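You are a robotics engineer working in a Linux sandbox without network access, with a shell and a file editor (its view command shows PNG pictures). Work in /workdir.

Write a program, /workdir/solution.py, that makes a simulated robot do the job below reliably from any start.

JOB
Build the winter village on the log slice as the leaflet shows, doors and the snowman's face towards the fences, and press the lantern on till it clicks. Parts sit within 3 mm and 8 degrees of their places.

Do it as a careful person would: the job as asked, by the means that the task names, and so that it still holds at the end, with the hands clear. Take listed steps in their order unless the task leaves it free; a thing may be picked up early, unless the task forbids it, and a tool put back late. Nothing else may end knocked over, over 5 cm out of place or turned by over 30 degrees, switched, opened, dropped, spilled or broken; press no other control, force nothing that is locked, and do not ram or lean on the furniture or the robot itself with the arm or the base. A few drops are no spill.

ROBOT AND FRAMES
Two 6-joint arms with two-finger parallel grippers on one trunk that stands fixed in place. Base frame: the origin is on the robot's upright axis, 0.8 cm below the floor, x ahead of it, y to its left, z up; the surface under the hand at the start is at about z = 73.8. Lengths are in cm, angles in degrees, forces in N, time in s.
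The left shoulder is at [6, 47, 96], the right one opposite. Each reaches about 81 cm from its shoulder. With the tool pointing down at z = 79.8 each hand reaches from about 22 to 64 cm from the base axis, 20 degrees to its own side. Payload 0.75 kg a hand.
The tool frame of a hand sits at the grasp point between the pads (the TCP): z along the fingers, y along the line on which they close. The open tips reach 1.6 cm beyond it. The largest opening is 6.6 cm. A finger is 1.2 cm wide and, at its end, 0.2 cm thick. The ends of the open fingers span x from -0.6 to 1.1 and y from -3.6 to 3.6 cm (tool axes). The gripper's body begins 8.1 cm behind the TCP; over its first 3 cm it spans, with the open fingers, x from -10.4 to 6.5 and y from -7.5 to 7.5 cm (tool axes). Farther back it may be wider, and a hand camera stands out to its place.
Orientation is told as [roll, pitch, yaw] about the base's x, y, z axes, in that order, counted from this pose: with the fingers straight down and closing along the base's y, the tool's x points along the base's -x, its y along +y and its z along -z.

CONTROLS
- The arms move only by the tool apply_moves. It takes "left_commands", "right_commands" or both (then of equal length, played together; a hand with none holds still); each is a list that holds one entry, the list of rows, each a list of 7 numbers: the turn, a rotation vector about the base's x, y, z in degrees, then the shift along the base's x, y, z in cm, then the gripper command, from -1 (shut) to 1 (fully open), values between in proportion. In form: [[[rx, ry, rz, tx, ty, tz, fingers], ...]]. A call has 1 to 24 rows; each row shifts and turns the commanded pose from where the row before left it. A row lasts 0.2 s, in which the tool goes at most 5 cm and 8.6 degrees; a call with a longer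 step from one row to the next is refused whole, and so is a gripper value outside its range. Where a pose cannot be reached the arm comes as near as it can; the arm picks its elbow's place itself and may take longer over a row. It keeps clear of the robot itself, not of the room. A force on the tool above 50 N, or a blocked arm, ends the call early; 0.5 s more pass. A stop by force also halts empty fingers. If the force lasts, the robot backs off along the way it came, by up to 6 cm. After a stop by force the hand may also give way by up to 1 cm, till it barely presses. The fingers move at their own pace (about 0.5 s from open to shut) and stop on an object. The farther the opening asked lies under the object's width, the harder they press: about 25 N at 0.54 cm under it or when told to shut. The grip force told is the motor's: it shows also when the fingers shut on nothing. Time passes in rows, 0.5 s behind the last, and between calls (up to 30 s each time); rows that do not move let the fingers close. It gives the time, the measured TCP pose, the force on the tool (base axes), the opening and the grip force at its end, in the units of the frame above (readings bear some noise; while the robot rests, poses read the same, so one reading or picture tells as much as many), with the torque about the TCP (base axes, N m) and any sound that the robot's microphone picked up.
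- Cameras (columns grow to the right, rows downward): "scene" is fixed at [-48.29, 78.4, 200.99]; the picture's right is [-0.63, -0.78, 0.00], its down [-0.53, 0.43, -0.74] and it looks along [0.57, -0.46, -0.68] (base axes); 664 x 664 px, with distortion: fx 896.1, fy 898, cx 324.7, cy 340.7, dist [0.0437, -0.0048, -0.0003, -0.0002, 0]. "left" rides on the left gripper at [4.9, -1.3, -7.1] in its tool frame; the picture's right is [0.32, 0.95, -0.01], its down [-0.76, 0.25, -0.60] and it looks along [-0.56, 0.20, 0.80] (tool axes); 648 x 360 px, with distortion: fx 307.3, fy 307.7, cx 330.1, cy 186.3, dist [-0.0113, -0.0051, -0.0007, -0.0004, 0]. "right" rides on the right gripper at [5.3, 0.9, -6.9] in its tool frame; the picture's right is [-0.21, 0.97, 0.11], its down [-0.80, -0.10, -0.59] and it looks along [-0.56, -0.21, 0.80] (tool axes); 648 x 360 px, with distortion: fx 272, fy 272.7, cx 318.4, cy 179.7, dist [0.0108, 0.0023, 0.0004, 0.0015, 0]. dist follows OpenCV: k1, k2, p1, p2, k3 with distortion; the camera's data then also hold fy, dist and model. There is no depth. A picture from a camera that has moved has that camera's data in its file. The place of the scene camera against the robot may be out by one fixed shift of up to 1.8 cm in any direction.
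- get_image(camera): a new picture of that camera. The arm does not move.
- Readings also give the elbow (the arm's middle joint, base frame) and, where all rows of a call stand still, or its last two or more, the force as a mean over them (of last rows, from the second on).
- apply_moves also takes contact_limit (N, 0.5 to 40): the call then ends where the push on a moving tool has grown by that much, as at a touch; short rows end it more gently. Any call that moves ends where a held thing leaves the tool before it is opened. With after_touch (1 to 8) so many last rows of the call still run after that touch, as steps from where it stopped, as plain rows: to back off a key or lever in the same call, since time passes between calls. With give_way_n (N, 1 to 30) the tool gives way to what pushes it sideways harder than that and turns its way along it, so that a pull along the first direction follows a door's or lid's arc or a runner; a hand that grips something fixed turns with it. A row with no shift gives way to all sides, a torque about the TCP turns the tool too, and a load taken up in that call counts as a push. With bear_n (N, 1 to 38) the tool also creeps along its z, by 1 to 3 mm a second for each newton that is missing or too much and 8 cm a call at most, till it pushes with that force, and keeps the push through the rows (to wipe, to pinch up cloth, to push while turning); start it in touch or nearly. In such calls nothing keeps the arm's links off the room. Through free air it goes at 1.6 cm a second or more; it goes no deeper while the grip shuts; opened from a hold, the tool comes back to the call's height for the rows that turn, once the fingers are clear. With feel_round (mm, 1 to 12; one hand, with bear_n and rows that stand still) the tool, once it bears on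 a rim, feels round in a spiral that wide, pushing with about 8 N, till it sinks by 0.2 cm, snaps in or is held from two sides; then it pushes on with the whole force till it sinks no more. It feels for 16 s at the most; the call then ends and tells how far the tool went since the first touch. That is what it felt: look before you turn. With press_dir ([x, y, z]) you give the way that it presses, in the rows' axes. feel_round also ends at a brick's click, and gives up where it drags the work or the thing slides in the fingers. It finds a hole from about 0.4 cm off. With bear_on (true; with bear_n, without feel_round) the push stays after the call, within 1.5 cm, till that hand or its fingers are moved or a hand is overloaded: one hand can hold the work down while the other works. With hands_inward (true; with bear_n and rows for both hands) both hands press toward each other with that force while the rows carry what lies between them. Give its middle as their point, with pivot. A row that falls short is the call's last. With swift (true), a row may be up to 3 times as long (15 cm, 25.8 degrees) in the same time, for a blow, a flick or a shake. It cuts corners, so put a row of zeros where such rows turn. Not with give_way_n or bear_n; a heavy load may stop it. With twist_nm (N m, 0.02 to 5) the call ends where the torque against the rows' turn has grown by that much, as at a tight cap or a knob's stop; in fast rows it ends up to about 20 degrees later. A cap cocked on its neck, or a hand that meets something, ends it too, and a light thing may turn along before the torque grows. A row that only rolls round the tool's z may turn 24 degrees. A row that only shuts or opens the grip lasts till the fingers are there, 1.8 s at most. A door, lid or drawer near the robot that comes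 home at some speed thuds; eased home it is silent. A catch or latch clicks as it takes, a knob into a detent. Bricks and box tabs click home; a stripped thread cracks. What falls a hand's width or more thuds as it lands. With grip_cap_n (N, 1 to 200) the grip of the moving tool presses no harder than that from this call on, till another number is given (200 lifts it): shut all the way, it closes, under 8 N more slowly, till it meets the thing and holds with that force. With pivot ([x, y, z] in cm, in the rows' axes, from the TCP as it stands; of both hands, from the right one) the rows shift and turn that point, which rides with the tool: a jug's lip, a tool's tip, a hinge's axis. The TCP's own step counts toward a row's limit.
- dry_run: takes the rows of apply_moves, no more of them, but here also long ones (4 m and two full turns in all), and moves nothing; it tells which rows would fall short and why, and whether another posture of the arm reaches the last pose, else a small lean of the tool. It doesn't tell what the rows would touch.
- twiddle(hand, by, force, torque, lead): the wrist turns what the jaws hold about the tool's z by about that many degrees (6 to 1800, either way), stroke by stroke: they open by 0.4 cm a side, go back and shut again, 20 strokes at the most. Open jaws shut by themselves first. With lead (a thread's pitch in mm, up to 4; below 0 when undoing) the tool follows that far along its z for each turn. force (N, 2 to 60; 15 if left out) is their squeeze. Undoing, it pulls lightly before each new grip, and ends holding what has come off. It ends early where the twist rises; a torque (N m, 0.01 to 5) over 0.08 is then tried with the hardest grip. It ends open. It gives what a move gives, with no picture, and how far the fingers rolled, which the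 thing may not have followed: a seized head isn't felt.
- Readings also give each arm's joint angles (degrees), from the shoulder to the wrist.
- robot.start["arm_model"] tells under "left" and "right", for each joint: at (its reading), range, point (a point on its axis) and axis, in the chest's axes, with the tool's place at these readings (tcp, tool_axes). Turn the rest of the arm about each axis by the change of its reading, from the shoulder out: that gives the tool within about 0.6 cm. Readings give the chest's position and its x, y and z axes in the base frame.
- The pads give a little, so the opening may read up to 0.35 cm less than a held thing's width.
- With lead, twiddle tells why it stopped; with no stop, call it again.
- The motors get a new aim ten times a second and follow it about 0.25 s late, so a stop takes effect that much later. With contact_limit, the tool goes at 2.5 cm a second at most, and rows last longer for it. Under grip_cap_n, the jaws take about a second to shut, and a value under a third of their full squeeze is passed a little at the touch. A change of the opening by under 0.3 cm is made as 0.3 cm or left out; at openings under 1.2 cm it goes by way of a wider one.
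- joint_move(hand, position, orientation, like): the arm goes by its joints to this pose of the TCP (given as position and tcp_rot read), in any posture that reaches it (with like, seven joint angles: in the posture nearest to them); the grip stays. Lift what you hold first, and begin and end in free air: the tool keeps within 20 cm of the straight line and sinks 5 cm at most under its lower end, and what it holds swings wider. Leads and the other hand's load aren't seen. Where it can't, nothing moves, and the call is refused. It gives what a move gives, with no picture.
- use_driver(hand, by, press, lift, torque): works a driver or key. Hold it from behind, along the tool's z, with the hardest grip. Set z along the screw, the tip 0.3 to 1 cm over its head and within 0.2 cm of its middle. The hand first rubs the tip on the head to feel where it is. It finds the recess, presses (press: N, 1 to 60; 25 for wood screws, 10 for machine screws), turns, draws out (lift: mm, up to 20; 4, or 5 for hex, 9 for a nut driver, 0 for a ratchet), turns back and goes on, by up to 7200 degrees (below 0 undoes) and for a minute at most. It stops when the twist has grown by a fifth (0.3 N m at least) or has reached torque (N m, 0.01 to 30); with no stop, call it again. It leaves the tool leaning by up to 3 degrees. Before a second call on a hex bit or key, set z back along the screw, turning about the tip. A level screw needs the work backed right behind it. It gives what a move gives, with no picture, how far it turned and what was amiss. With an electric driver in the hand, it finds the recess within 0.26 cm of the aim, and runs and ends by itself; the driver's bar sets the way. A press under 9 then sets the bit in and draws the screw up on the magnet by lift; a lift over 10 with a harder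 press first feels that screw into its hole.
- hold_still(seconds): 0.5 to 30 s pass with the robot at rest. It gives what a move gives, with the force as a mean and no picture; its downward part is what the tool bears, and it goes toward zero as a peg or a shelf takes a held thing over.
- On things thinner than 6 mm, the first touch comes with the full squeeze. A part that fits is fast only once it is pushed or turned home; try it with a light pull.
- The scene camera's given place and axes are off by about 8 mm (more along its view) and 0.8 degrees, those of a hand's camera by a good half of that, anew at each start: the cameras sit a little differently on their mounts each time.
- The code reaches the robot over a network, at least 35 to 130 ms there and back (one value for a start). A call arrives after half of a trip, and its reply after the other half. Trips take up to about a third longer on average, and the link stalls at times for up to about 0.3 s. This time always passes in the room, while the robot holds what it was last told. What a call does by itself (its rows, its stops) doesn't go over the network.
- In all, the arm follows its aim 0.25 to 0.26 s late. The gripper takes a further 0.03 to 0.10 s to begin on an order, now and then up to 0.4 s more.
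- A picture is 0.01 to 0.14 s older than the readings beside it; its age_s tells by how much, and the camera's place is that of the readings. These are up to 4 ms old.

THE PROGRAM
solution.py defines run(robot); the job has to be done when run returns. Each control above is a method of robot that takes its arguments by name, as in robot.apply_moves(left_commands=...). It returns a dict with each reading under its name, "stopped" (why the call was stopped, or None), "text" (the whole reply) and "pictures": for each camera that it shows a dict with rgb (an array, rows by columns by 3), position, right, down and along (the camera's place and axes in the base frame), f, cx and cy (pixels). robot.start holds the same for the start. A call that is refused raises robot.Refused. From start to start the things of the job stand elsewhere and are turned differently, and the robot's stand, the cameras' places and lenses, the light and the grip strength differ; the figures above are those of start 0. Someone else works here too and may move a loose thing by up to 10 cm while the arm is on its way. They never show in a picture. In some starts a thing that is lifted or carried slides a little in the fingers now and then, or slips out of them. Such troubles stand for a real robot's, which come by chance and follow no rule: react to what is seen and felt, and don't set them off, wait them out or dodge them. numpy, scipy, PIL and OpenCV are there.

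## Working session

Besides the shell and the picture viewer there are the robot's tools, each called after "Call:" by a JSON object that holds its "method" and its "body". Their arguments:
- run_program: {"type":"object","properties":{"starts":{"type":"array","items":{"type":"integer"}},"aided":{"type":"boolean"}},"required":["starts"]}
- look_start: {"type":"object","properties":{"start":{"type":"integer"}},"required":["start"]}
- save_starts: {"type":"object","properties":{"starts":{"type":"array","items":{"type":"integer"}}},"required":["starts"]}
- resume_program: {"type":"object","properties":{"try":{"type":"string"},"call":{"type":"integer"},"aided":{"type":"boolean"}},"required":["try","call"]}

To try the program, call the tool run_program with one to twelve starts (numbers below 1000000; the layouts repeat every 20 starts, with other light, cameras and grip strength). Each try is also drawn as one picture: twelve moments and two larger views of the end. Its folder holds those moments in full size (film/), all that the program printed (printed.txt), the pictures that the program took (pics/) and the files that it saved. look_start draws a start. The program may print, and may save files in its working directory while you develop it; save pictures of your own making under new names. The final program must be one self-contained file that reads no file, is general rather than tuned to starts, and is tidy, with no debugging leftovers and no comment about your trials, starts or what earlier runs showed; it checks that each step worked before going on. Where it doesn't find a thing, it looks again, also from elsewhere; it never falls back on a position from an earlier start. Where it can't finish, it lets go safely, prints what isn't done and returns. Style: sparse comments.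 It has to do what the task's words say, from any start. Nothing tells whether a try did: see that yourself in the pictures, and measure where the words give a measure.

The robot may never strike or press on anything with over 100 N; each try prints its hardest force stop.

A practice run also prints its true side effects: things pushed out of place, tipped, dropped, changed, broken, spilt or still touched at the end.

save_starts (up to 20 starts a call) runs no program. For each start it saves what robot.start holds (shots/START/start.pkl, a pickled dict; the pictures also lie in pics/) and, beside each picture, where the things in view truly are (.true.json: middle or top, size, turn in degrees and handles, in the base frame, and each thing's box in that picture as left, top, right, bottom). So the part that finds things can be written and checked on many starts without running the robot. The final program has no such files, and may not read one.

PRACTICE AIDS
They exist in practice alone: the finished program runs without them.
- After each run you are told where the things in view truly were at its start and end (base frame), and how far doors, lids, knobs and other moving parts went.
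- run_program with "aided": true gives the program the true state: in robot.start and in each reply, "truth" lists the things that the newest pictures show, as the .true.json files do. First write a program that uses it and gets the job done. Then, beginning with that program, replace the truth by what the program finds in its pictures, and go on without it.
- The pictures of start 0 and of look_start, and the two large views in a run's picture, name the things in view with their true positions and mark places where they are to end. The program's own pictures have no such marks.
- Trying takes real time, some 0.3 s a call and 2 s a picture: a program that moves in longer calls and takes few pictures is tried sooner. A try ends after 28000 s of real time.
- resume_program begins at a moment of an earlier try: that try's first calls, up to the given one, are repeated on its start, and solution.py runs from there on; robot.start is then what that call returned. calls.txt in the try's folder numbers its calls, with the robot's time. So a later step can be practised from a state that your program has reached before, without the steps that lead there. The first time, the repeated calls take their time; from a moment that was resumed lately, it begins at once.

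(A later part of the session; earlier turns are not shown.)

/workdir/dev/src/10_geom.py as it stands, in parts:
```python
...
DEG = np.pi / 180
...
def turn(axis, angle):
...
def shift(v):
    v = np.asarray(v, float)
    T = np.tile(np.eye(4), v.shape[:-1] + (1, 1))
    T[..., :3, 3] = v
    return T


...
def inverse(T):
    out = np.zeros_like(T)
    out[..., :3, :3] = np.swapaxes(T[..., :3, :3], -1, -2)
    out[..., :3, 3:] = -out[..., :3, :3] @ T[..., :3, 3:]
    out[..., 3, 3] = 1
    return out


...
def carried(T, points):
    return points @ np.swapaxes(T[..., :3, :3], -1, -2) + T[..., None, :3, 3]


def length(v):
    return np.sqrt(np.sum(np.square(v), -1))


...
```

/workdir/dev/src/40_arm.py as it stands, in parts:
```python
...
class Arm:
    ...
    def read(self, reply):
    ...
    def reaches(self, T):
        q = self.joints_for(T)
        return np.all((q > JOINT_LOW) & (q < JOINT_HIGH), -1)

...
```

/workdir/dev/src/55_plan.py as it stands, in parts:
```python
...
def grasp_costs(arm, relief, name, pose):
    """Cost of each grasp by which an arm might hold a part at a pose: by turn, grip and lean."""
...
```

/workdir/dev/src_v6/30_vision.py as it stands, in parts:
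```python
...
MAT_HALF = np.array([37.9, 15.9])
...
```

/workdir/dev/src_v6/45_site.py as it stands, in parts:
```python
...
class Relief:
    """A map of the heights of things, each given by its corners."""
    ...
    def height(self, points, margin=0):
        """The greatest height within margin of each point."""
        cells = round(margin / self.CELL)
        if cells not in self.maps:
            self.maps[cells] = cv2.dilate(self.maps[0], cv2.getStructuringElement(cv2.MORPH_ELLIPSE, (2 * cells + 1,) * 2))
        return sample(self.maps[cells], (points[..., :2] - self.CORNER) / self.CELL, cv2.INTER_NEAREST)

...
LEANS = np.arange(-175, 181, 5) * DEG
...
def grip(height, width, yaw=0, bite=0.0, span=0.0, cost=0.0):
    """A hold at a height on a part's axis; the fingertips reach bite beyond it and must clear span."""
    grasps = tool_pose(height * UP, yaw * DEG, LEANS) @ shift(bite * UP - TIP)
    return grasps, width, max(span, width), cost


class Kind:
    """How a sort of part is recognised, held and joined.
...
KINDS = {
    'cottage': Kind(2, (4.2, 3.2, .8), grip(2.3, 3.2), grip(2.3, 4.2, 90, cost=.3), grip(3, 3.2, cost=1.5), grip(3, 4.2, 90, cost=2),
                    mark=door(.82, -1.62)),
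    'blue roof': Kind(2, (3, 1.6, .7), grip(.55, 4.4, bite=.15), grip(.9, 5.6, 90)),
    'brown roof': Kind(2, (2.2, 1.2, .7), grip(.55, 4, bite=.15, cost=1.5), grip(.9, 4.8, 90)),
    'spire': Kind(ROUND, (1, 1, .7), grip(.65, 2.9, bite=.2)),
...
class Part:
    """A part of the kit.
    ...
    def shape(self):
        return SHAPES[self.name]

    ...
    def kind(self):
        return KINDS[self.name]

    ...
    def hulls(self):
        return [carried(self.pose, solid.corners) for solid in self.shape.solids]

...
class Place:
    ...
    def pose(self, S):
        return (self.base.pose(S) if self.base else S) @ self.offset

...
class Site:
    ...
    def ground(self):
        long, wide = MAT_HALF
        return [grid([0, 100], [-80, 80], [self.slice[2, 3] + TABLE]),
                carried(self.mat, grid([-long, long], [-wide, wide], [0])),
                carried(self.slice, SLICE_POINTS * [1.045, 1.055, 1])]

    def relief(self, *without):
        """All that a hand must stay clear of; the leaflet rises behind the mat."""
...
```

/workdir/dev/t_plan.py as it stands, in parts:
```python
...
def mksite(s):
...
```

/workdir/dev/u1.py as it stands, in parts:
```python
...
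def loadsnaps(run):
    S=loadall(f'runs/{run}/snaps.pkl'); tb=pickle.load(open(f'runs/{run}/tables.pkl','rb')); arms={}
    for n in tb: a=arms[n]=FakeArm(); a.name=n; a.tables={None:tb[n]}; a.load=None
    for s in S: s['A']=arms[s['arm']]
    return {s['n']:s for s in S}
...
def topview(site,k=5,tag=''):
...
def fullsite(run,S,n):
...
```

```bash
cd /workdir; cat > dev/q21.py <<'E'
import re,glob,sys,collections,numpy as np
np.set_printoptions(precision=1,suppress=True,linewidth=200)
arr=lambda s:[np.array(x.replace(',',' ').split(),float) for x in re.findall(r'\[([-\d\., e+]+)\]',s)]
F=sorted(sum([glob.glob(f'runs/{p}*/notes.txt') for p in sys.argv[1:]],[])); print(len(F))
for f in F:
    seen=collections.defaultdict(list); st=None; done=set()
    for l in open(f):
        m=re.search(r' seen (.*?) [\d.]+ ',l)
        if m and arr(l): seen[m[1]].append(arr(l)[0])
        m=re.search(r'PLAN (.*) (left|right) cost (\S+) grip (\d) lean (\S+)',l)
        if m:
            if st=='moved': print(f[5:18].split('/')[0],name,p0[:2],'->',p[:2],'d %.1f'%np.linalg.norm(p-p0),'reach %.0f'%min(np.hypot(p[0]-6,p[1]-s) for s in(47,-47)),'next',m[3],m[5],'rest'*('rest' in l))
            name=m[1]; st='plan' if m[3]!='inf' else None
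        if 'gripped' in l: st=None
        if st and ' search ' in l and arr(l) and seen[name]:
            p=arr(l)[0]; p0=min(seen[name],key=lambda q:np.linalg.norm(q-p)); st='moved'
E
python3 dev/q21.py 014 015 016 017 018 019 020
```

```text
84
016_start60 blue roof [44.8 26.7] -> [52.  26.6] d 7.2 reach 50 next 4.64 -15.00 
016_start61 hat [ 36.4 -34. ] -> [ 44.1 -32.8] d 7.8 reach 41 next 0.40 5.00 
016_start61 fir [ 58.9 -30.7] -> [40.5 34.3] d 67.6 reach 37 next 0.07 5.00 
016_start65 church [62.1 27.8] -> [59.4 33.4] d 6.3 reach 55 next 1.85 15.00 
016_start67 church [63.2 35.4] -> [60.8 29.1] d 6.7 reach 58 next 1.91 0.00 
016_start70 fir [ 56.  -22.9] -> [ 56. -23.] d 0.1 reach 55 next 20.23 -30.00 
017_start66 spire [58.4 32.9] -> [60.7 23.4] d 9.8 reach 60 next 3.67 20.00 
017_start72 fir [46.2 36.4] -> [46.2 36.4] d 0.0 reach 42 next 0.07 5.00 
017_start79 fir [ 61.7 -27.8] -> [ 61.7 -27.8] d 0.1 reach 59 next 6.94 -25.00 
017_start87 church [63.2 35.3] -> [62.8 38.3] d 3.0 reach 57 next 3.81 -5.00 
017_start89 church [54.2 40.4] -> [50.4 36.7] d 5.2 reach 46 next 0.02 0.00 
018_start100 blue roof [44.9 26.7] -> [50.6 26.3] d 5.7 reach 49 next 3.64 -15.00 
018_start104 snowman body [ 46.8 -30.2] -> [ 42.7 -22.5] d 8.7 reach 44 next 7.78 -25.00 
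018_start108 hat [ 21.8 -39.6] -> [ 29.4 -45.5] d 9.6 reach 23 next 0.89 -5.00 
018_start109 brown roof [54.2 -4.9] -> [40.3 -8.9] d 14.4 reach 51 next 4.25 20.00 
019_start116 hat [ 38.1 -25.2] -> [ 43.2 -24.5] d 5.1 reach 43 next 3.84 30.00 
019_start121 snowman head [ 43.8 -25.4] -> [ 39.8 -16.6] d 9.6 reach 45 next 3.35 5.00 
019_start123 spire [ 49.5 -17.5] -> [ 52.5 -10. ] d 8.1 reach 59 next 9.12 10.00 rest
019_start127 snowman body [ 46.1 -20.6] -> [ 51.6 -12.8] d 9.6 reach 57 next 8.54 5.00 rest
020_start133 fir [ 64.4 -28.2] -> [ 64.4 -28.2] d 0.1 reach 61 next 8.48 -30.00 
020_start134 cottage [ 66.1 -17.6] -> [ 63.7 -10.6] d 7.4 reach 68 next 5.86 30.00 
020_start135 spire [53.4 25.2] -> [59.6 23.2] d 6.5 reach 59 next 4.62 25.00 
020_start138 fir [ 59.6 -22.8] -> [ 59.5 -22.8] d 0.1 reach 59 next 22.66 -35.00 
020_start139 spire [53.6 37.4] -> [61.7 34.1] d 8.7 reach 57 next 2.93 15.00 
020_start141 spire [ 50.6 -32.1] -> [ 49.  -24.2] d 8.1 reach 49 next 8.54 15.00 rest
020_start147 blue roof [53.7 37. ] -> [60.7 30.3] d 9.7 reach 57 next 3.54 -15.00 
020_start149 brown roof [54.2 -4.9] -> [63.9 -5.7] d 9.8 reach 71 next inf -5.00 
```

```bash
cd /workdir; export OMP_NUM_THREADS=1; cat > dev/t_moved.py <<'E'
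__name__='x'; exec(open('dev/t_plan.py').read())
rng=np.random.default_rng(0); out=[]; n=0
for s in map(int,sys.argv[1:]):
    site=mksite(s); site.home=site.slice
    for place in site.places:
        loose=[p for p in site.loose() if p.name==place.name]
        if not loose: continue
        part=loose[0]; home=part.pose; rl=site.relief(part); others=Relief([h for p in site.parts if p is not part for h in p.hulls()]+site.ground()[2:])
        k=0
        for _ in range(200):
            T=shift(rng.uniform(5,10)*turn(2,rng.uniform(0,7))[:3,0])@home; T[2,3]=site.mat[2,3]
            m=carried(inverse(site.mat),T[None,:3,3])[0]
            if np.any(abs(m[:2])>MAT_HALF-2) or others.height(carried(T,part.shape.skin),1).any(): continue
            k+=1; n+=1
            if not any(np.isfinite(grasp_costs(a,rl,part.name,T).min()) for a in site.arms):
                print(s,part.name,np.round(T[:2,3]),'reach %.0f'%min(length((T[:3,3]-a.shoulder)[:2]) for a in site.arms),[y for y in(-30,-15,15,30) if any(np.isfinite(grasp_costs(a,rl,part.name,T@turn(2,y*DEG)).min()) for a in site.arms)])
            if k==6: break
        part.pose=place.pose(site.slice); place.part=part
print(n)
E
(timeout 560 python3 dev/t_moved.py 0 1 2 3 4 5 6 7 8 9 > tmp/m1.txt &  timeout 560 python3 dev/t_moved.py 10 11 12 13 14 15 16 17 18 19 > tmp/m2.txt; wait); cat tmp/m1.txt tmp/m2.txt
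```

```text
7 cottage [ 61. -12.] reach 65 [-30, 30]
7 cottage [ 60. -13.] reach 64 [-30, 15, 30]
7 brown roof [ 62. -12.] reach 66 []
7 brown roof [59. -4.] reach 68 [-30]
7 brown roof [ 58. -13.] reach 62 [-30]
9 cottage [64. -8.] reach 70 []
9 cottage [65. -7.] reach 72 [-15]
9 cottage [63.  4.] reach 72 [-30, 15, 30]
9 brown roof [63. -4.] reach 72 []
9 brown roof [62. -1.] reach 72 []
9 brown roof [60. -6.] reach 67 []
9 brown roof [61. -2.] reach 71 [30]
1019
14 cottage [ 69. -22.] reach 68 [-30, -15, 30]
14 cottage [ 64. -23.] reach 63 [-30]
14 brown roof [ 64. -14.] reach 66 [30]
14 brown roof [ 69. -20.] reach 69 [-30, -15]
1014
```

```bash
cd /workdir; dev/nt 020_start135 667 770 "hold met|slice|front|track|crown \[[-0. ]*0\.[0-9]* -?0\.[0-9]* -?0\." | cut -c1-110; dev/nt 020_start138 714 810 "slice 0|front" | cut -c1-120; dev/nt 020_start147 348 400 "slice 0|front" | cut -c1-130; grep -c "crown False" runs/020*/notes.txt | tr '\n' ' '
```

```text
 667 sits fir [ 0.3 -0.55 -0.19] tilt 0.47 turned 0.70
 667 PLAN fir right cost 1.24 grip 0 lean 5.00 
 676 gripped 3.54 miss [ 0.46 0.39 -1.02]
 679 crown [ 0.09 0.14 0.37 -0.12 0.57 -0.03]
 681 crown [ 0.07 0. 0.11 0.02 -0.05 -0.01]
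 683 crown [ 0.01 -0.02 0. -0. 0. -0.01]
 687 crown [-0.02 0.05 0.02 0.01 0. 0.02]
 691 at mouth [1.11 0.3 6.02] [1.11 0.3 6.02] way [-0.9 0.43] [-0.01 -0.22 -0.43]
 694 crown [-0.12 0.46 0.05 0.03 0.01 -0.05]
 694 slid in [-0.84 1.81 -0.1 ] [-4.74 -4.87 7.87]
 696 crown [-0.03 0.01 -0.05 0.05 0.03 -0.08]
 696 pushed [-1.12 1.73 0.07] [ 0. 0.5 -3.4]
 698 crown [-0.1 0.64 0.42 0.19 -0.04 -0. ]
 698 wiggled [-0.18 1.85 -0.78] [-20.7 -17.9 4.1]
 700 crown [ 0.02 0.05 0.08 0.01 -0.03 0.02]
 702 crown [-0. 0. -0. 0. -0. 0.]
 704 crown [ 0. 0. 0. -0. 0. -0.]
 705 at mouth [1.17 0.92 5.26] [ 0.23 -0.7 1.36] way [-0.43 -0.9 ] [-0.11 -0.01 -0.11]
 707 slid in [-1.24 0.57 -0.63] [3.9 2. 6.4]
 709 crown [-0.12 0.47 0.13 0.2 0.04 -0.09]
 709 pushed [-2.11 -1.77 0.86] [-12.5 -9.6 7.6]
 711 crown [ 0.11 0.5 0.66 0.12 -0.19 -0.04]
 711 wiggled [-0.87 0.24 -0.82] [-11.3 -9.7 3.3]
 713 crown [-0.1 0.06 -0.16 0.01 0.06 0.02]
 715 crown [-0. 0. -0. 0. 0. 0.]
 717 crown [-0. 0. -0. 0. 0. 0.]
 717 at mouth [-0.81 0.29 5.07] [-0.81 0.29 5.07] way [ 0.9 -0.43] [0.11 0.11 0.29]
 719 crown [ 0.16 -0.5 0.01 -0.13 -0.03 -0.09]
 719 slid in [ 0.46 0.22 -2.55] [-9.9 -6.2 3.5]
 721 crown [ 0.36 -0.49 0.38 -0.12 -0.18 -0.03]
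 721 pushed [ 0.93 -0.12 -2.37] [-4.8 -3.4 3.2]
 724 crown [ 0. 0. 0. -0. 0. 0.]
 724 wiggled [ 0.09 1.8 -0.51] [-7. -5.6 3.9]
 726 crown [ 0.04 -0.02 0.04 -0. -0.03 -0. ]
 728 crown [-0. 0. 0. 0. 0. 0.]
 730 at mouth [-0.87 -0.65 4.96] [-0.87 -0.65 4.96] way [0.43 0.9 ] [-0.14 0.11 0.49]
 732 slid in [ 0.38 0.61 -5.48] [-6.3 -3.9 2.6]
 734 crown [ 0.01 0.02 0.05 0.01 -0.01 0. ]
 734 down [0.27 1.26 0.26] [19.1 14.4 -2.7]
 735 RESULT fir attempt 4
 741 sits fir [ 0.29 1.07 -0.11] tilt 1.40 turned 1.55
 741 PLAN spruce left cost 0.07 grip 0 lean 5.00 
 750 gripped 2.60 miss [-0.53 -0.09 -0.51]
 755 crown [ 0.1 -0.08 0.26 0.03 -0.08 -0.07]
 757 crown [ 0.02 0. 0.06 -0.02 -0.01 0.04]
 759 at mouth [-0.77 -0.08 4.5 ] [-0.77 -0.08 4.5 ] way [0.38 0.92] [ 0.19 -0.16 -0.02]
 761 crown [ 0. 0. 0. -0. 0. 0.]
 761 slid in [-0.3 0.16 -5.95] [-4.2 3.1 2.2]
 763 crown [-0. 0. -0. 0. -0. 0.]
 763 down [-0.48 -0.09 0.11] [ 10. -12. -2.6]
 764 RESULT spruce attempt 0
 770 sits spruce [ 0.45 -0.64 0.46] tilt 1.69 turned 0.36
 770 PLAN spruce left cost 7.23 grip 0 lean 35.00 
 714 track spruce met 0.82 judge 1.93 [ 0.09 0.21 -0.65 -0.15 1.35 0.06]
 714 sits spruce [-0.07 0.41 0.17] tilt 0.26 turned 0.82
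 714 PLAN inspection left cost 0 grip 0 lean 0
 719 track fence met 0.55 judge 0.14 [ 0.09 -0.02 -0.02 -0.08 -0.09 -0.02]
 730 search fence 16 0.37 (array([36.29, 10.64, 76.94]), np.float64(0.9999827791867295))
 730 refit 0.40 0.40 [0. 0. 0. 0. 0. 0.] 0.36
 730 refit 0.52 0.52 [0. 0. 0. 0. 0. 0.] 0.30
 741 search fence 4 0.40 (array([36.33, 10.66, 76.96]), np.float64(0.9999765538422429))
 741 refit 0.39 0.43 [-0.52 -1.43 -0.01 0.61 -0.34 -0.33] 0.39
 741 refit 0.55 0.56 [ 0.23 -0.08 0.04 0.06 0.11 -0.04] 0.39
 741 sure 1.99
 741 sits fence [0.34 0.22 0.59] tilt 0.51 turned 0.17
 746 track fence met 0.55 judge 0.37 [ 0.1 -0.31 0.37 0.26 -0.15 -0.18]
 756 search fence 16 0.49 (array([38.93, 3.27, 76.88]), np.float64(0.9999790629982501))
 756 refit 0.46 0.63 [ 0.77 -0.35 0.26 0.7 0.39 -5.67] 0.55
 756 refit 0.62 0.63 [ 0.69 -0.46 0.08 0.23 0.32 -0.06] 0.51
 767 search fence 4 0.49 (array([38.9 , 3.28, 76.99]), np.float64(0.9999905113753478))
 767 refit 0.44 0.46 [-1.64 -1.63 0.08 0.77 -0.7 -1.12] 0.46
 767 refit 0.62 0.64 [-0.02 0.27 0.07 -0.14 -0. 0.04] 0.57
 767 sure 2.51
 767 sits fence [-0.08 0.55 0.77] tilt 1.01 turned 0.31
 771 track brown roof met 0.84 judge 1.42 [ 0.28 -0.14 0.57 0.21 0.15 0.01]
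 771 sits brown roof [-0.67 0.6 0.05] tilt 0.75 turned 0.53
 775 track blue roof met 0.87 judge 1.76 [-0.73 0.97 0.24 -0.38 0.53 -0.8 ]
 775 sits blue roof [-0.89 -0.34 -0.61] tilt 0.73 turned 0.12
 779 track spire met 0.70 judge 2.09 [ 0.09 -0.32 1.4 -0.37 0.67 -0.09]
 779 sits spire [-0.22 -0.46 -1.42] tilt 1.17 turned 0.64
 783 track hat met 0.82 judge 1.27 [-0.51 0.38 0.66 -0.15 -0.67 -0.08]
 783 sits hat [-0.14 0.6 -1.18] tilt 0.44 turned 0.28
 787 track lamp met 0.74 judge 1.36 [ 0.04 -0.04 -0.79 -0.04 -0. 0.08]
 787 sits lamp [ 0.52 -0.11 -0.23] tilt 0.43 turned 2.68
 791 track fir met 0.70 judge 2.17 [-0.5 -1.12 -1.31 0.31 -0.18 -0.39]
 791 sits fir [ 0.79 0.02 -0. ] tilt 1.50 turned 3.49
 795 track fir met 0.64 judge 1.86 [-0.95 -0.86 -0.74 0.9 -3.42 -0.4 ]
 795 sits fir [ 1.97 -0.12 -0.63] tilt 1.91 turned 1.23
 799 track spruce met 0.82 judge 2.27 [-0.29 -0.15 0.16 0.13 -0.74 -0.21]
 799 sits spruce [ 0.87 -0.33 0.62] tilt 1.93 turned 0.92
 803 track spruce met 0.68 judge 1.66 [-1.58 -0.71 0.83 -0.41 -0.83 0.64]
 803 sits spruce [-0.46 -0.35 0.8 ] tilt 1.69 turned 0.01
 348 track brown roof met 0.85 judge 1.39 [-0.44 -0.11 -0.51 -3.01 -3.37 0.31]
 348 sits brown roof [-0.77 0.62 0. ] tilt 0.39 turned 0.39
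 348 PLAN blue roof left cost 0.62 grip 0 lean 0.00 
 352 track blue roof met 0.92 judge 1.76 [-0.05 0.08 -0.1 1.16 2.07 -0.13]
 354 track blue roof met 0.91 judge 1.88 [ 0.04 -0.11 -0.06 0.42 -0.14 0.12]
 356 track blue roof met 0.89 judge 2.13 [-0.01 -0.06 0.05 -0.04 0.05 0.02]
 357 gripped 4.33 miss [-0.48 1.26 0.03]
 360 hold met 0.86 slid 0.38 w 4.33 [-0.04 -0.03 -0.15 -0.2 0.35 -0.02] [-3.17 -0.69 -0.23 0.77 0.47 -5.13]
 361 SAYS stopped in row 5 (left hand): the held thing left the tool; the commanded pose is now the measured one
 362 RESULT blue roof attempt 0
 362 DROPPED
 374 search blue roof 16 2.13 (array([53.58, 36.8 , 73.78]), np.float64(0.9999997400984562))
 374 refit 0.94 0.95 [-0.02 0.01 -0.01 0.01 -0. 0. ] 2.14
 374 refit 0.15 0.30 [-18.73 45.52 -46.21 -15.48 -8.54 35.37] 0.00
 374 sure 2.78
 374 sits blue roof [-252.71 -78.99 -59.9 ] tilt 0.09 turned 49.98
 374 PLAN blue roof left cost 3.47 grip 0 lean -15.00 
 377 track blue roof met 0.00 judge 0.00 [0. 0. 0. 0. 0. 0.]
 389 search blue roof 16 2.06 (array([60.71, 30.28, 73.8 ]), np.float64(0.9999996015183684))
 389 refit 0.92 0.92 [ 0.03 -0.04 0.01 0.02 0.01 -0.01] 2.12
 389 refit 0.00 0.15 [-128.95 38.37 58.31 41.06 -34.12 37.64] 0.00
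 400 search blue roof 4 2.25 (array([60.72, 30.29, 73.77]), np.float64(0.9999974852282245))
 400 refit 0.95 0.95 [ 0.01 -0.05 0.01 0.02 0.01 0.01] 2.25
 400 refit 0.95 0.95 [-0.01 -0.08 -0. 0.03 -0. 0. ] 2.24
 400 sure 2.84
 400 sits blue roof [-217.08 10.79 -60.06] tilt 0.19 turned 38.23
 400 PLAN blue roof left cost 3.54 grip 0 lean -15.00 
runs/020_start130/notes.txt:0 runs/020_start131/notes.txt:0 runs/020_start132/notes.txt:0 runs/020_start133/notes.txt:0 runs/020_start134/notes.txt:0 runs/020_start135/notes.txt:0 runs/020_start138/notes.txt:0 runs/020_start139/notes.txt:0 runs/020_start141/notes.txt:0 runs/020_start146/notes.txt:0 runs/020_start147/notes.txt:0 runs/020_start149/notes.txt:0 
```

```bash
cd /workdir; export OMP_NUM_THREADS=1; cat > tmp/y.py <<'E'
exec(open('dev/u1.py').read())
run='020_start149'; S=loadsnaps(run); n=max(S); site=fullsite(run,S,n)
part=Part('brown roof',shift([63.95,-5.71,73.85])@turn(2,-5*DEG)); site.parts.append(part); rl=site.relief(part)
KINDS['brown roof']=Kind(2, (2.2, 1.2, .7), grip(.55, 4, bite=.15, cost=1.5), grip(.9, 4.8, 90), grip(1.8, 4.8, 90,cost=3))
for y in range(-45,46,15):
    T=part.pose@turn(2,y*DEG)
    for a in site.arms:
        c=grasp_costs(a,rl,part.name,T); c0=grasp_costs(a,Relief(site.ground()),part.name,T); r=a.reaches(T@part.kind.grasps)&(abs(LEANS)<1.5)
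        print(y,a.name,c.min((0,2)),c0.min((0,2)),np.abs(np.broadcast_to(LEANS,r.shape)[r]).min(initial=9)/DEG)
cv2.imwrite('tmp/a.jpg',topview(site,7))
E
python3 tmp/y.py
```

```text
-45 left [inf inf inf] [inf inf inf] 515.6620156177408
-45 right [inf inf inf] [ inf 4.9  7.69] 40.0
-30 left [inf inf inf] [inf inf inf] 515.6620156177408
-30 right [inf inf inf] [ inf 5.83 8.47] 40.0
-15 left [inf inf inf] [inf inf inf] 515.6620156177408
-15 right [inf inf inf] [inf inf inf] 515.6620156177408
0 left [inf inf inf] [inf inf inf] 515.6620156177408
0 right [inf inf inf] [inf inf inf] 515.6620156177408
15 left [inf inf inf] [inf inf inf] 515.6620156177408
15 right [inf inf inf] [inf inf inf] 50.0
30 left [inf inf inf] [inf inf inf] 515.6620156177408
30 right [inf inf inf] [6.72  inf  inf] 40.0
45 left [inf inf inf] [inf inf inf] 515.6620156177408
45 right [inf inf inf] [6.58  inf  inf] 40.0
```

```bash
cd /workdir && ls dev/src && wc dev/src/*.py && cat dev/src/70_job.py
```

```text
10_geom.py
20_shapes.py
25_parts.py
30_vision.py
35_find.py
40_arm.py
45_site.py
50_survey.py
55_plan.py
60_handle.py
70_job.py
   109    429   2891 dev/src/10_geom.py
    86    524   4530 dev/src/20_shapes.py
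    64    503   3854 dev/src/25_parts.py
   254   1632  12902 dev/src/30_vision.py
   157   1012   8000 dev/src/35_find.py
   205   1205   9962 dev/src/40_arm.py
   356   2003  17024 dev/src/45_site.py
   238   1582  12012 dev/src/50_survey.py
   172   1196   9403 dev/src/55_plan.py
   316   1875  15581 dev/src/60_handle.py
   114    471   4355 dev/src/70_job.py
  2071  12432 100514 total


# ---------------------------------------------------------------- the job

def sits(site, place, part):
    """Whether the part's known pose is that of its place."""
    miss = inverse(place.pose(site.slice)) @ part.pose
    offset = carried(miss, part.shape.middle[None])[0] - part.shape.middle
    turned = abs(wrap(heading(miss), 2 * np.pi / (1 if part.kind.mark else len(part.kind.turns))))
    note('  sits', part.name, offset * 10, 'tilt', np.arccos(min(miss[2, 2], 1)) / DEG, 'turned', turned / DEG)
    return (length(offset[:2]) < 0.3 and -0.4 < offset[2] < 0.22 and miss[2, 2] > np.cos(6 * DEG)
            and (turned < 5 * DEG or part.kind.round and not part.kind.mark))


def check(site, part):
    """Looks where a part is that should be standing at its known pose."""
    views = look_around(site, part.middle, [(17, -35, 15), (17, 45, 15)])
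    if site.bears(part) and site.track_slice(views) < SLICE_SEEN:
        sight_slice(site)
    if not track(site, part, views, firmness(2, 5, .15, .15), (0.4, 1), least=1):
        find_again(site, part)
    elif not face_front(site, part, views):
        face_front(site, part, views + look_around(site, part.middle, ALL_ROUND))


def make_sure(site, place):
    """Looks at the part in a place, and builds again what no longer sits."""
    check(site, place.part)
    if not sits(site, place, place.part):
        place.part = None
        if place.base:
            make_sure(site, place.base)
        assemble(site, place)


def assemble(site, place):
    for _ in range(7):
        part, move = next_move(site, place)
        note('PLAN', part.name, move.arm.name, 'cost', move.cost, 'grip', move.grip, 'lean', np.arcsin(-move.grasp[2, 0]) / DEG, 'rest' if move.rest is not None else '')
        if not np.isfinite(move.cost):
            if not draw_near(site):
                if part.faint:
                    raise Unfinished(f'no hand can bring the {part.name} to its place')
                find_again(site, part)
            continue
        known = carry(site, part, place, move)
        latched = place.name == 'lantern' and site.clicked
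        if not latched:
            (check if known else find_again)(site, part)
        if latched or sits(site, place, part):
            place.part = part
            return
        if site.bears(part) or known and move.rest is None:
            sight_slice(site)
            if place.base:
                make_sure(site, place.base)
    raise Unfinished(f'the {place.name} does not go into its place')


def fix_lantern(site, place):
    """Presses the lantern till it clicks. From then on it is one piece with its post."""
    for _ in range(3):
        if not site.clicked:
            press_home(site, place.part)
        if site.clicked:
            break
        make_sure(site, place)
    else:
        raise Unfinished('the lantern does not click')
    site.parts.remove(place.part)
    site.places.remove(place)
    place.base.name = place.base.part.name = 'lamp'
    make_sure(site, place.base)


def build(site):
    find_work(site)
    calibrate(site)
    survey(site)
    for _ in range(3):
        if not draw_near(site):
            break
    for place in list(site.places):
        assemble(site, place)
        if place.name == 'lantern':
            fix_lantern(site, place)
    note('PLAN inspection left cost 0 grip 0 lean 0')
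    for place in site.places:
        if all(other.base is not place for other in site.places):
            make_sure(site, place)


def stand_clear(site):
    """Rests what a hand still holds on whatever is under it, and takes the hand away."""
    arm = site.busy
    if arm and arm.load:
        part = arm.load
        if arm.still_holds():
            arm.go(raised(arm.tool, 0.3 - max(site.relief(part).gap(carried(part.pose, part.shape.skin), 0), 0)), trust=0)
            touch_down(arm)
        withdraw(arm, part, arm.width + 1.5)
    if arm:
        site.park(arm)


def run(robot):
    site = Site(robot)
    for stage in (build, stand_clear):
        try:
            stage(site)
        except (Unfinished, robot.Refused) as reason:
            note('UNFINISHED', reason)
            missing = ', '.join(place.name for place in site.places if not place.part)
            print(f'Not finished: {reason}. Not in place: {missing or "nothing"}. Lantern clicked: {site.clicked}.')
```

```bash
cd /workdir && cat dev/src/60_handle.py
```

```text
# ---------------------------------------------------------------- handling

def withdraw(arm, part, opening):
    """Opens the fingers and lifts them clear of the part."""
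    arm.set_fingers(opening)
    arm.load = None
    arm.go(raised(arm.tool, 1), raised(arm.tool, max(part.top + 3 - arm.tool[2, 3], 2)), pace=1.5, trust=1)


def about_pinch(v):
    return shift(TIP - UP) @ motion(v) @ shift(UP - TIP)


def follow_crown(shape, hold, before, view):
    """How a held tree has moved between two views, by the speckles on its crown. None if they are lost."""
    T = before.tool @ hold
    crown = cv2.erode(before.cover([carried(T, shape.solids[1].corners)], 0) & before.clear, np.ones((13, 13)))
    points = shape.skin[~shape.hides((inverse(T) @ before.pose)[:3, 3], shape.skin)]
    points = points[sample(crown, before.pixels(carried(T, points))) > 0]
    points = points[peaks(before.pixels(carried(T, points)), np.zeros(len(points)), 7, 70)]
    if len(points) < 12:
        return np.zeros(6)
    pixels = before.pixels(carried(T, points))
    old, new = (grey - cv2.GaussianBlur(grey, (0, 0), 4) for grey in np.sqrt([before.smooth.mean(2), view.smooth.mean(2)]))
    matches = [cv2.matchTemplate(cv2.getRectSubPix(new, (87, 87), at), cv2.getRectSubPix(old, (17, 17), at), cv2.TM_CCOEFF_NORMED)
               for at in pixels.tolist()]
    moves = np.array([cv2.minMaxLoc(match)[3] for match in matches]) - 35
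    agree = cv2.solvePnPRansac(points, pixels + moves, view.K, None, iterationsCount=1500, reprojectionError=2.5,
                               flags=cv2.SOLVEPNP_AP3P)[3]
    if agree is None or len(agree) < 7 + 0.1 * len(points):
        return None
    points, pixels, moves = points[agree[:, 0]], pixels[agree[:, 0]], moves[agree[:, 0]]
    spread = np.array([8 * DEG, 10 * DEG, 5 * DEG, .3, .3, .3])

    def residuals(v):
        miss = view.pixels(carried(view.tool @ about_pinch(v) @ hold, points)) - pixels - moves
        return np.r_[v / spread, miss.ravel() / 1.5]

    return least_squares(residuals, np.zeros(6), spread)


def fit_hold(site, arm, fresh=False):
    """Looks how the held part sits in the fingers; it may have slid or swung between them. Gives the view."""
    part, before, (whole,) = arm.load, arm.last_view, colour_code(site, [arm.look()])
    moved = follow_crown(part.shape, arm.hold, before, whole) if part.kind.bristly else np.zeros(6)
    arm.hold_known = moved is not None
    if part.kind.bristly: note('   crown', moved is not None and moved / ([DEG] * 3 + [.1] * 3))
    if arm.hold_known:
        arm.hold, arm.first_hold = about_pinch(moved * np.repeat([1, not fresh], 3)) @ [arm.hold, arm.first_hold]
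    part.pose = arm.tool @ arm.hold
    views, axes = site.focused([whole], part), np.kron(np.eye(2), arm.tool[:3, :3])
    firm, loose = (axes / np.square(np.multiply(spread, [DEG] * 3 + [1] * 3)) @ axes.T
                   for spread in ([.8, 1, 1, .04, .04, .03], [1.5, 8, 1.5, .25, .05, .25]))
    T, _, met = fit(views, part.shape.edges, part.pose, firm, [4, 3, 2], arm.tool @ arm.first_hold)
    slides = [fit(views, part.shape.edges, raised(T, height), loose, [8, 6, 4, 3, 2]) for height in (0, .4, .8, -.35, -.7, -1.05)]
    pinch = carried(inverse(T) @ arm.tool, TIP[None] - 0.5 * UP)
    outlines = whole.pixels(carried(np.array([T] + [slide[0] for slide in slides]), part.shape.skin[:60]))
    # a mere change of size in the picture is no sign of a slip
    plain = length(outlines[1:] - outlines[0]).mean(1) > 1.2
    scores = plain * [share - length(carried(slid - T, pinch)[0] * [.9, .9, .08]) for slid, _, share in slides]
    note('   hold met %.2f slid %.2f w %.2f' % (met, max(scores), arm.width), change(arm.first_hold, inverse(arm.tool) @ T) / ([DEG] * 3 + [.1] * 3), change(inverse(arm.tool) @ T, inverse(arm.tool) @ slides[np.argmax(scores)][0]) / ([DEG] * 3 + [.1] * 3))
    if max(scores) > max(met + (0.15 if part.kind.bristly else 0.02 if fresh else 0.05), 0.45):
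        note('  SLID')
        T = slides[np.argmax(scores)][0]
        arm.first_hold = inverse(arm.tool) @ T
    part.pose, arm.hold = T, inverse(arm.tool) @ T
    return whole.without(part.hulls())


def pick(site, part, move):
    """Takes a part up. False if it is not there or the fingers miss it."""
    arm, kind, grasp = move.arm, part.kind, move.grasp
    opening = arm.opening = min(kind.spans[move.grip] + 1.6, WIDEST)
    tool = part.pose @ grasp
    above = max(part.top + 3 - tool[2, 3], 5)
    # a leaning hand sees the part only from farther back
    outlook = shift(above * (UP + max(-tool[2, 0], 0) * tool[:3, 0] * [1, 1, 0])) @ tool
    site.travel(arm, raised(outlook, max(1 - site.relief().gap(carried(outlook, hand_points(opening)), 1), 0)))
    for heights, spans in (((above, 2), (0.4, 1.5)), ((1.05, 0.05), (0.4,)), ((), ())):
        if not track(site, part, colour_code(site, [arm.look()]), firmness(.3, 3, .15, .04), spans) and heights:
            withdraw(arm, part, opening)
            return False
        if heights:
            arm.go(*(raised(part.pose @ grasp, height) for height in heights))
    if length(change(arm.tool, part.pose @ grasp)[3:]) > 0.2:
        arm.go(part.pose @ grasp)
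    hold = inverse(arm.tool) @ part.pose
    if length((hold @ grasp)[:3, 3]) < 0.7:
        arm.set_fingers(0, 4)
    note('  gripped', arm.width, 'miss', change(arm.tool, part.pose @ grasp)[3:] * 10)
    if abs(arm.width + 0.1 - kind.widths[move.grip]) > 0.4:
        part.dislike = part.dislike + move.alike
        withdraw(arm, part, opening)
        return False
    # the pads centre the part and square it up
    off = change(np.eye(4), shift(-TIP) @ hold @ grasp @ shift(TIP)) * [0, 1, kind.round, 1, 0, 1]
    arm.load, arm.hold = part, shift(TIP) @ motion(off) @ shift(-TIP) @ inverse(grasp)
    arm.first_hold = arm.hold
    if arm.go(raised(arm.tool, 1.2), pace=0.6, trust=1):
        arm.go(raised(arm.tool, 2.5))
    if arm.still_holds():
        fit_hold(site, arm, fresh=True)
    return arm.still_holds()


def touch_down(arm):
    """Lowers the hand till what it holds is borne."""
    for _ in range(4):
        height = arm.tool[2, 3]
        arm.go(raised(arm.tool, -0.3), pace=0.3, trust=0)
        note('  touched', (height - arm.tool[2, 3]) * 10, arm.force)
        if height - arm.tool[2, 3] < 0.15:
            return


def set_down(site, arm, pose):
    """Rests the held part at a pose."""
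    site.travel(arm, raised(pose, 3) @ inverse(arm.hold))
    for height in (0.7, 0.1):
        if not arm.still_holds():
            return
        fit_hold(site, arm)
        arm.go(raised(pose, height) @ inverse(arm.hold), pace=0.4)
    touch_down(arm)


class Entry:
    """One try at putting the held part home: a corner first, sideways to the walls, then down.

    Each further try comes from another side and sweeps a longer way.
    """

    def __init__(self, site, place, move, attempt):
        self.site, self.place, self.move, self.arm, self.attempt = site, place, move, move.arm, attempt
        self.depth, self.sees_slice = KINDS[place.name].depth, False
        self.way, self.tilt = move.entries[attempt % len(move.entries)]
        if self.tilt.any():
            self.start = -(0.19 + 0.04 * attempt) * self.way
        else:
            self.start = 0.06 * (attempt // 2) * turn(2, 2.4 * attempt)[:3, 0]

    def aim(self, height, aside, tilted=1):
        """The tool's pose that has the part at a height over the mouth of its place."""
        near = motion([*tilted * self.tilt, *aside[:2], self.depth + height])
        return self.place.seat(self.site.slice) @ near @ self.move.turned @ inverse(self.arm.hold)

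    @property
    def offset(self):
        return (inverse(self.place.seat(self.site.slice)) @ self.arm.tool @ self.arm.hold)[:3, 3] - self.depth * UP

    def approach(self):
        site, arm, base = self.site, self.arm, self.place.base
        if self.attempt:
            arm.go(raised(arm.tool, 1), self.aim(2.8, self.start - 0.5 * self.way), pace=0.8, trust=1)
        else:
            site.travel(arm, self.aim(4, self.start - 0.6 * self.way))
        views = []
        for height, back in ((1.4, 0.25), (0.45, 0.04), (None, 0)):
            if not arm.still_holds():
                return False
            views.append(fit_hold(site, arm))
            self.sees_slice |= site.track_slice(views[-2:]) > 0.3
            if base:
                track(site, base.part, views, firmness(.3, .5, .05, .03), ())
            if height:
                arm.go(self.aim(height, self.start - back * self.way), pace=0.6)
        miss = self.offset - self.start
        if length(miss[:2]) > 0.35 and miss[2] < 0.1:
            return False
        if length(miss[:2]) > 0.13 or miss[2] > 0.65:
            arm.go(self.aim(0.3, self.start), pace=0.3)
        note('  at mouth', miss * 10, (self.offset - self.start) * 10, 'way', self.way[:2], change(self.aim(0, self.start), arm.tool)[:3] / DEG)
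        return self.sees_slice and length((self.offset - self.start)[:2]) < 0.45

    def push(self, *goals, pace):
        """Moves in touch. A tree easily tips between the fingers then, so it is looked at each time."""
        arm = self.arm
        arm.go(*goals, pace=pace, trust=0)
        if arm.load.kind.bristly and arm.still_holds():
            fit_hold(self.site, arm)
            if not arm.hold_known or (self.move.grasp @ arm.hold)[2, 2] < np.cos(14 * DEG):
                raise Tipped

    def slide_in(self):
        arm, start = self.arm, self.start
        if not self.tilt.any():
            for height in (-0.15, -0.5):
                self.push(self.aim(height, start), pace=0.15)
                note('  pecked', self.offset * 10, arm.force)
            return
        end = 0.08 * self.way - start / 2
        self.push(self.aim(-0.15, start), self.aim(-0.2, end), self.aim(-0.45, end), pace=0.12)
        note('  slid in', self.offset * 10, arm.force)
        if self.offset[2] > -0.3 and np.min(self.offset[:2] * np.sign(self.way[:2])) < 0.12:
            self.push(raised(arm.tool, 0.02), self.aim(self.offset[2] - 0.05, end + 0.18 * self.way),
                      self.aim(-0.5, end + 0.09 * self.way), pace=0.12)
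            note('  pushed', self.offset * 10, arm.force)
        if self.offset[2] > -0.3 and length(self.offset[:2]) < min(0.2 + 0.12 * self.attempt, 0.45):
            self.wiggle(-0.5, 1)

    def wiggle(self, height, tilted):
        arm, middle, twist = self.arm, self.aim(height, self.offset / 2, tilted), 0.025 + 0.008 * self.attempt
        circle = [motion([0, 0, twist * np.sin(1.5 * a), *0.15 * turn(2, a)[:2, 0], 0]) for a in np.arange(1, 9) * np.pi / 4]
        self.push(*middle @ arm.hold @ circle @ inverse(arm.hold), middle, pace=0.5)
        note('  wiggled', self.offset * 10, arm.force)

    def allow_for_floor(self):
        """A part that seems to lie deeper than its seat has slid up between the fingers."""
        arm, excess = self.arm, -self.depth - self.offset[2]
        if excess > 0.3:
            arm.first_hold = arm.hold = inverse(arm.tool) @ raised(arm.tool @ arm.hold, excess - 0.1)

    def run(self):
        """True if the part is down in its place."""
        arm = self.arm
        if not self.approach():
            return False
        self.slide_in()
        if self.offset[2] > -0.22 or not arm.still_holds():
            return False
        aside = self.offset / 2
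        self.push(self.aim(0.05 - self.depth, aside, 0.7), self.aim(-0.2 - self.depth, aside, 0), pace=0.35)
        note('  down', (self.offset + self.depth * UP) * 10, arm.force)
        if self.offset[2] < -0.15 - self.depth:
            touch_down(arm)
        elif 0.12 - self.depth < self.offset[2] < -0.22:
            self.wiggle(-self.depth - 0.35, 0)
        if not arm.still_holds():
            return False
        felt = self.offset[2]
        self.allow_for_floor()
        fit_hold(self.site, arm)
        self.allow_for_floor()
        astray = max(length(self.offset[:2]) - 0.3, 0) if self.place.base else 0
        short = max(felt, self.offset[2]) + self.depth + astray
        return short < min(0.25 + 0.04 * self.attempt, self.depth / 2) or self.place.name == 'lantern' and self.site.clicked


def insert(site, place, move):
    """Tries to put the held part home. False if that fails and the hand still holds it."""
    with contextlib.suppress(Tipped):
        for attempt in range(5):
            entry = Entry(site, place, move, attempt)
            if entry.run() or not move.arm.still_holds():
                note(' RESULT', place.name, 'attempt', attempt)
                return True
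            if not entry.sees_slice:
                break
    note(' RESULT', place.name, 'attempt', 9)
    return False


def carry(site, part, place, move):
    """Makes one move of a plan. False if it is not known where the part then is."""
    arm, origin = move.arm, part.pose
    if pick(site, part, move):
        if move.rest is not None:
            set_down(site, arm, move.rest @ move.turned)
        else:
            part.dislike = part.dislike + 3 * move.alike
            if not insert(site, place, move):
                set_down(site, arm, origin)
    if not arm.load:
        return False
    held = arm.still_holds()
    if not held:
        note(' DROPPED')
    withdraw(arm, part, part.kind.spans[move.grip] + 1.2)
    return held


def press_home(site, lantern):
    """Presses on the lantern's cap with the fingertips, harder step by step, till it clicks."""
    arm, (touch,) = fingertip_poses(site, carried(lantern.pose, 2.05 * UP[None]), 3, lantern)
    touch = inverse(shift(lantern.middle)) @ touch
    arm.opening = 3
    site.travel(arm, shift(lantern.middle + 3.5 * UP) @ touch)
    for height in (1.8, 0.8):
        if not track(site, lantern, colour_code(site, [arm.look()]), firmness(.3, 1, .1, .04)):
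            return
        arm.go(shift(lantern.middle + height * UP) @ touch, pace=0.6)
    arm.set_fingers(0.8)
    arm.go(shift(lantern.middle - 0.15 * UP) @ touch, pace=0.2, trust=0)
    goal = shift(lantern.middle) @ touch @ shift(TIP)
    for _ in range(15):
        tip = arm.tool @ shift(TIP)
        rates = change(tip, arm.tool_at(arm.q + 1e-4 * np.eye(6)) @ shift(TIP)).T * 1e4
        miss = change(tip, goal)
        note('  press', -miss[3:] * 10, arm.force, arm.width)
        if arm.clicked or arm.reply['stopped'] or length(miss[3:]) > 0.8:
            break
        arm.lean_on(0.6 * np.linalg.solve(rates, miss * [1, 1, 1, 1, 1, 0]) - 0.35 * rates[5] / (rates[5] @ rates[5]))
    arm.lean_on(-arm.strain)
    note('  press eased', change(goal, arm.tool @ shift(TIP))[3:] * 10, arm.force, arm.width)
    withdraw(arm, lantern, 3.6)


def draw_near(site):
    """Drags the slice a little by the fingertips in a bore, if that brings its places within reach. False if not."""
    drag = best_drag(site)
    if drag is None:
        return False
    arm, (start, end) = drag
    pull, arm.opening = (end - start)[:3, 3], 0
    # a slanting way in takes up the joints' play before the pull
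    above = [shift(height * UP + (0.65 - height) / 2 * unit(pull)) @ start for height in (4, 2.2, 1.1, 0)]
    site.travel(arm, above[0])
    for goal in above[1:] + [shift(share * pull) @ start for share in (0.25, 0.6, 1)]:
        arm.go(goal, pace=0.4)
        note('  dragging', change(goal, arm.tool)[3:] * 10, arm.force)
    arm.go(shift(-0.4 * unit(pull)) @ arm.tool, raised(arm.tool, 4), trust=1)
    sight_slice(site)
    note('  slice moved', change(site.home, site.slice) / ([DEG] * 3 + [1] * 3))
    return True
```

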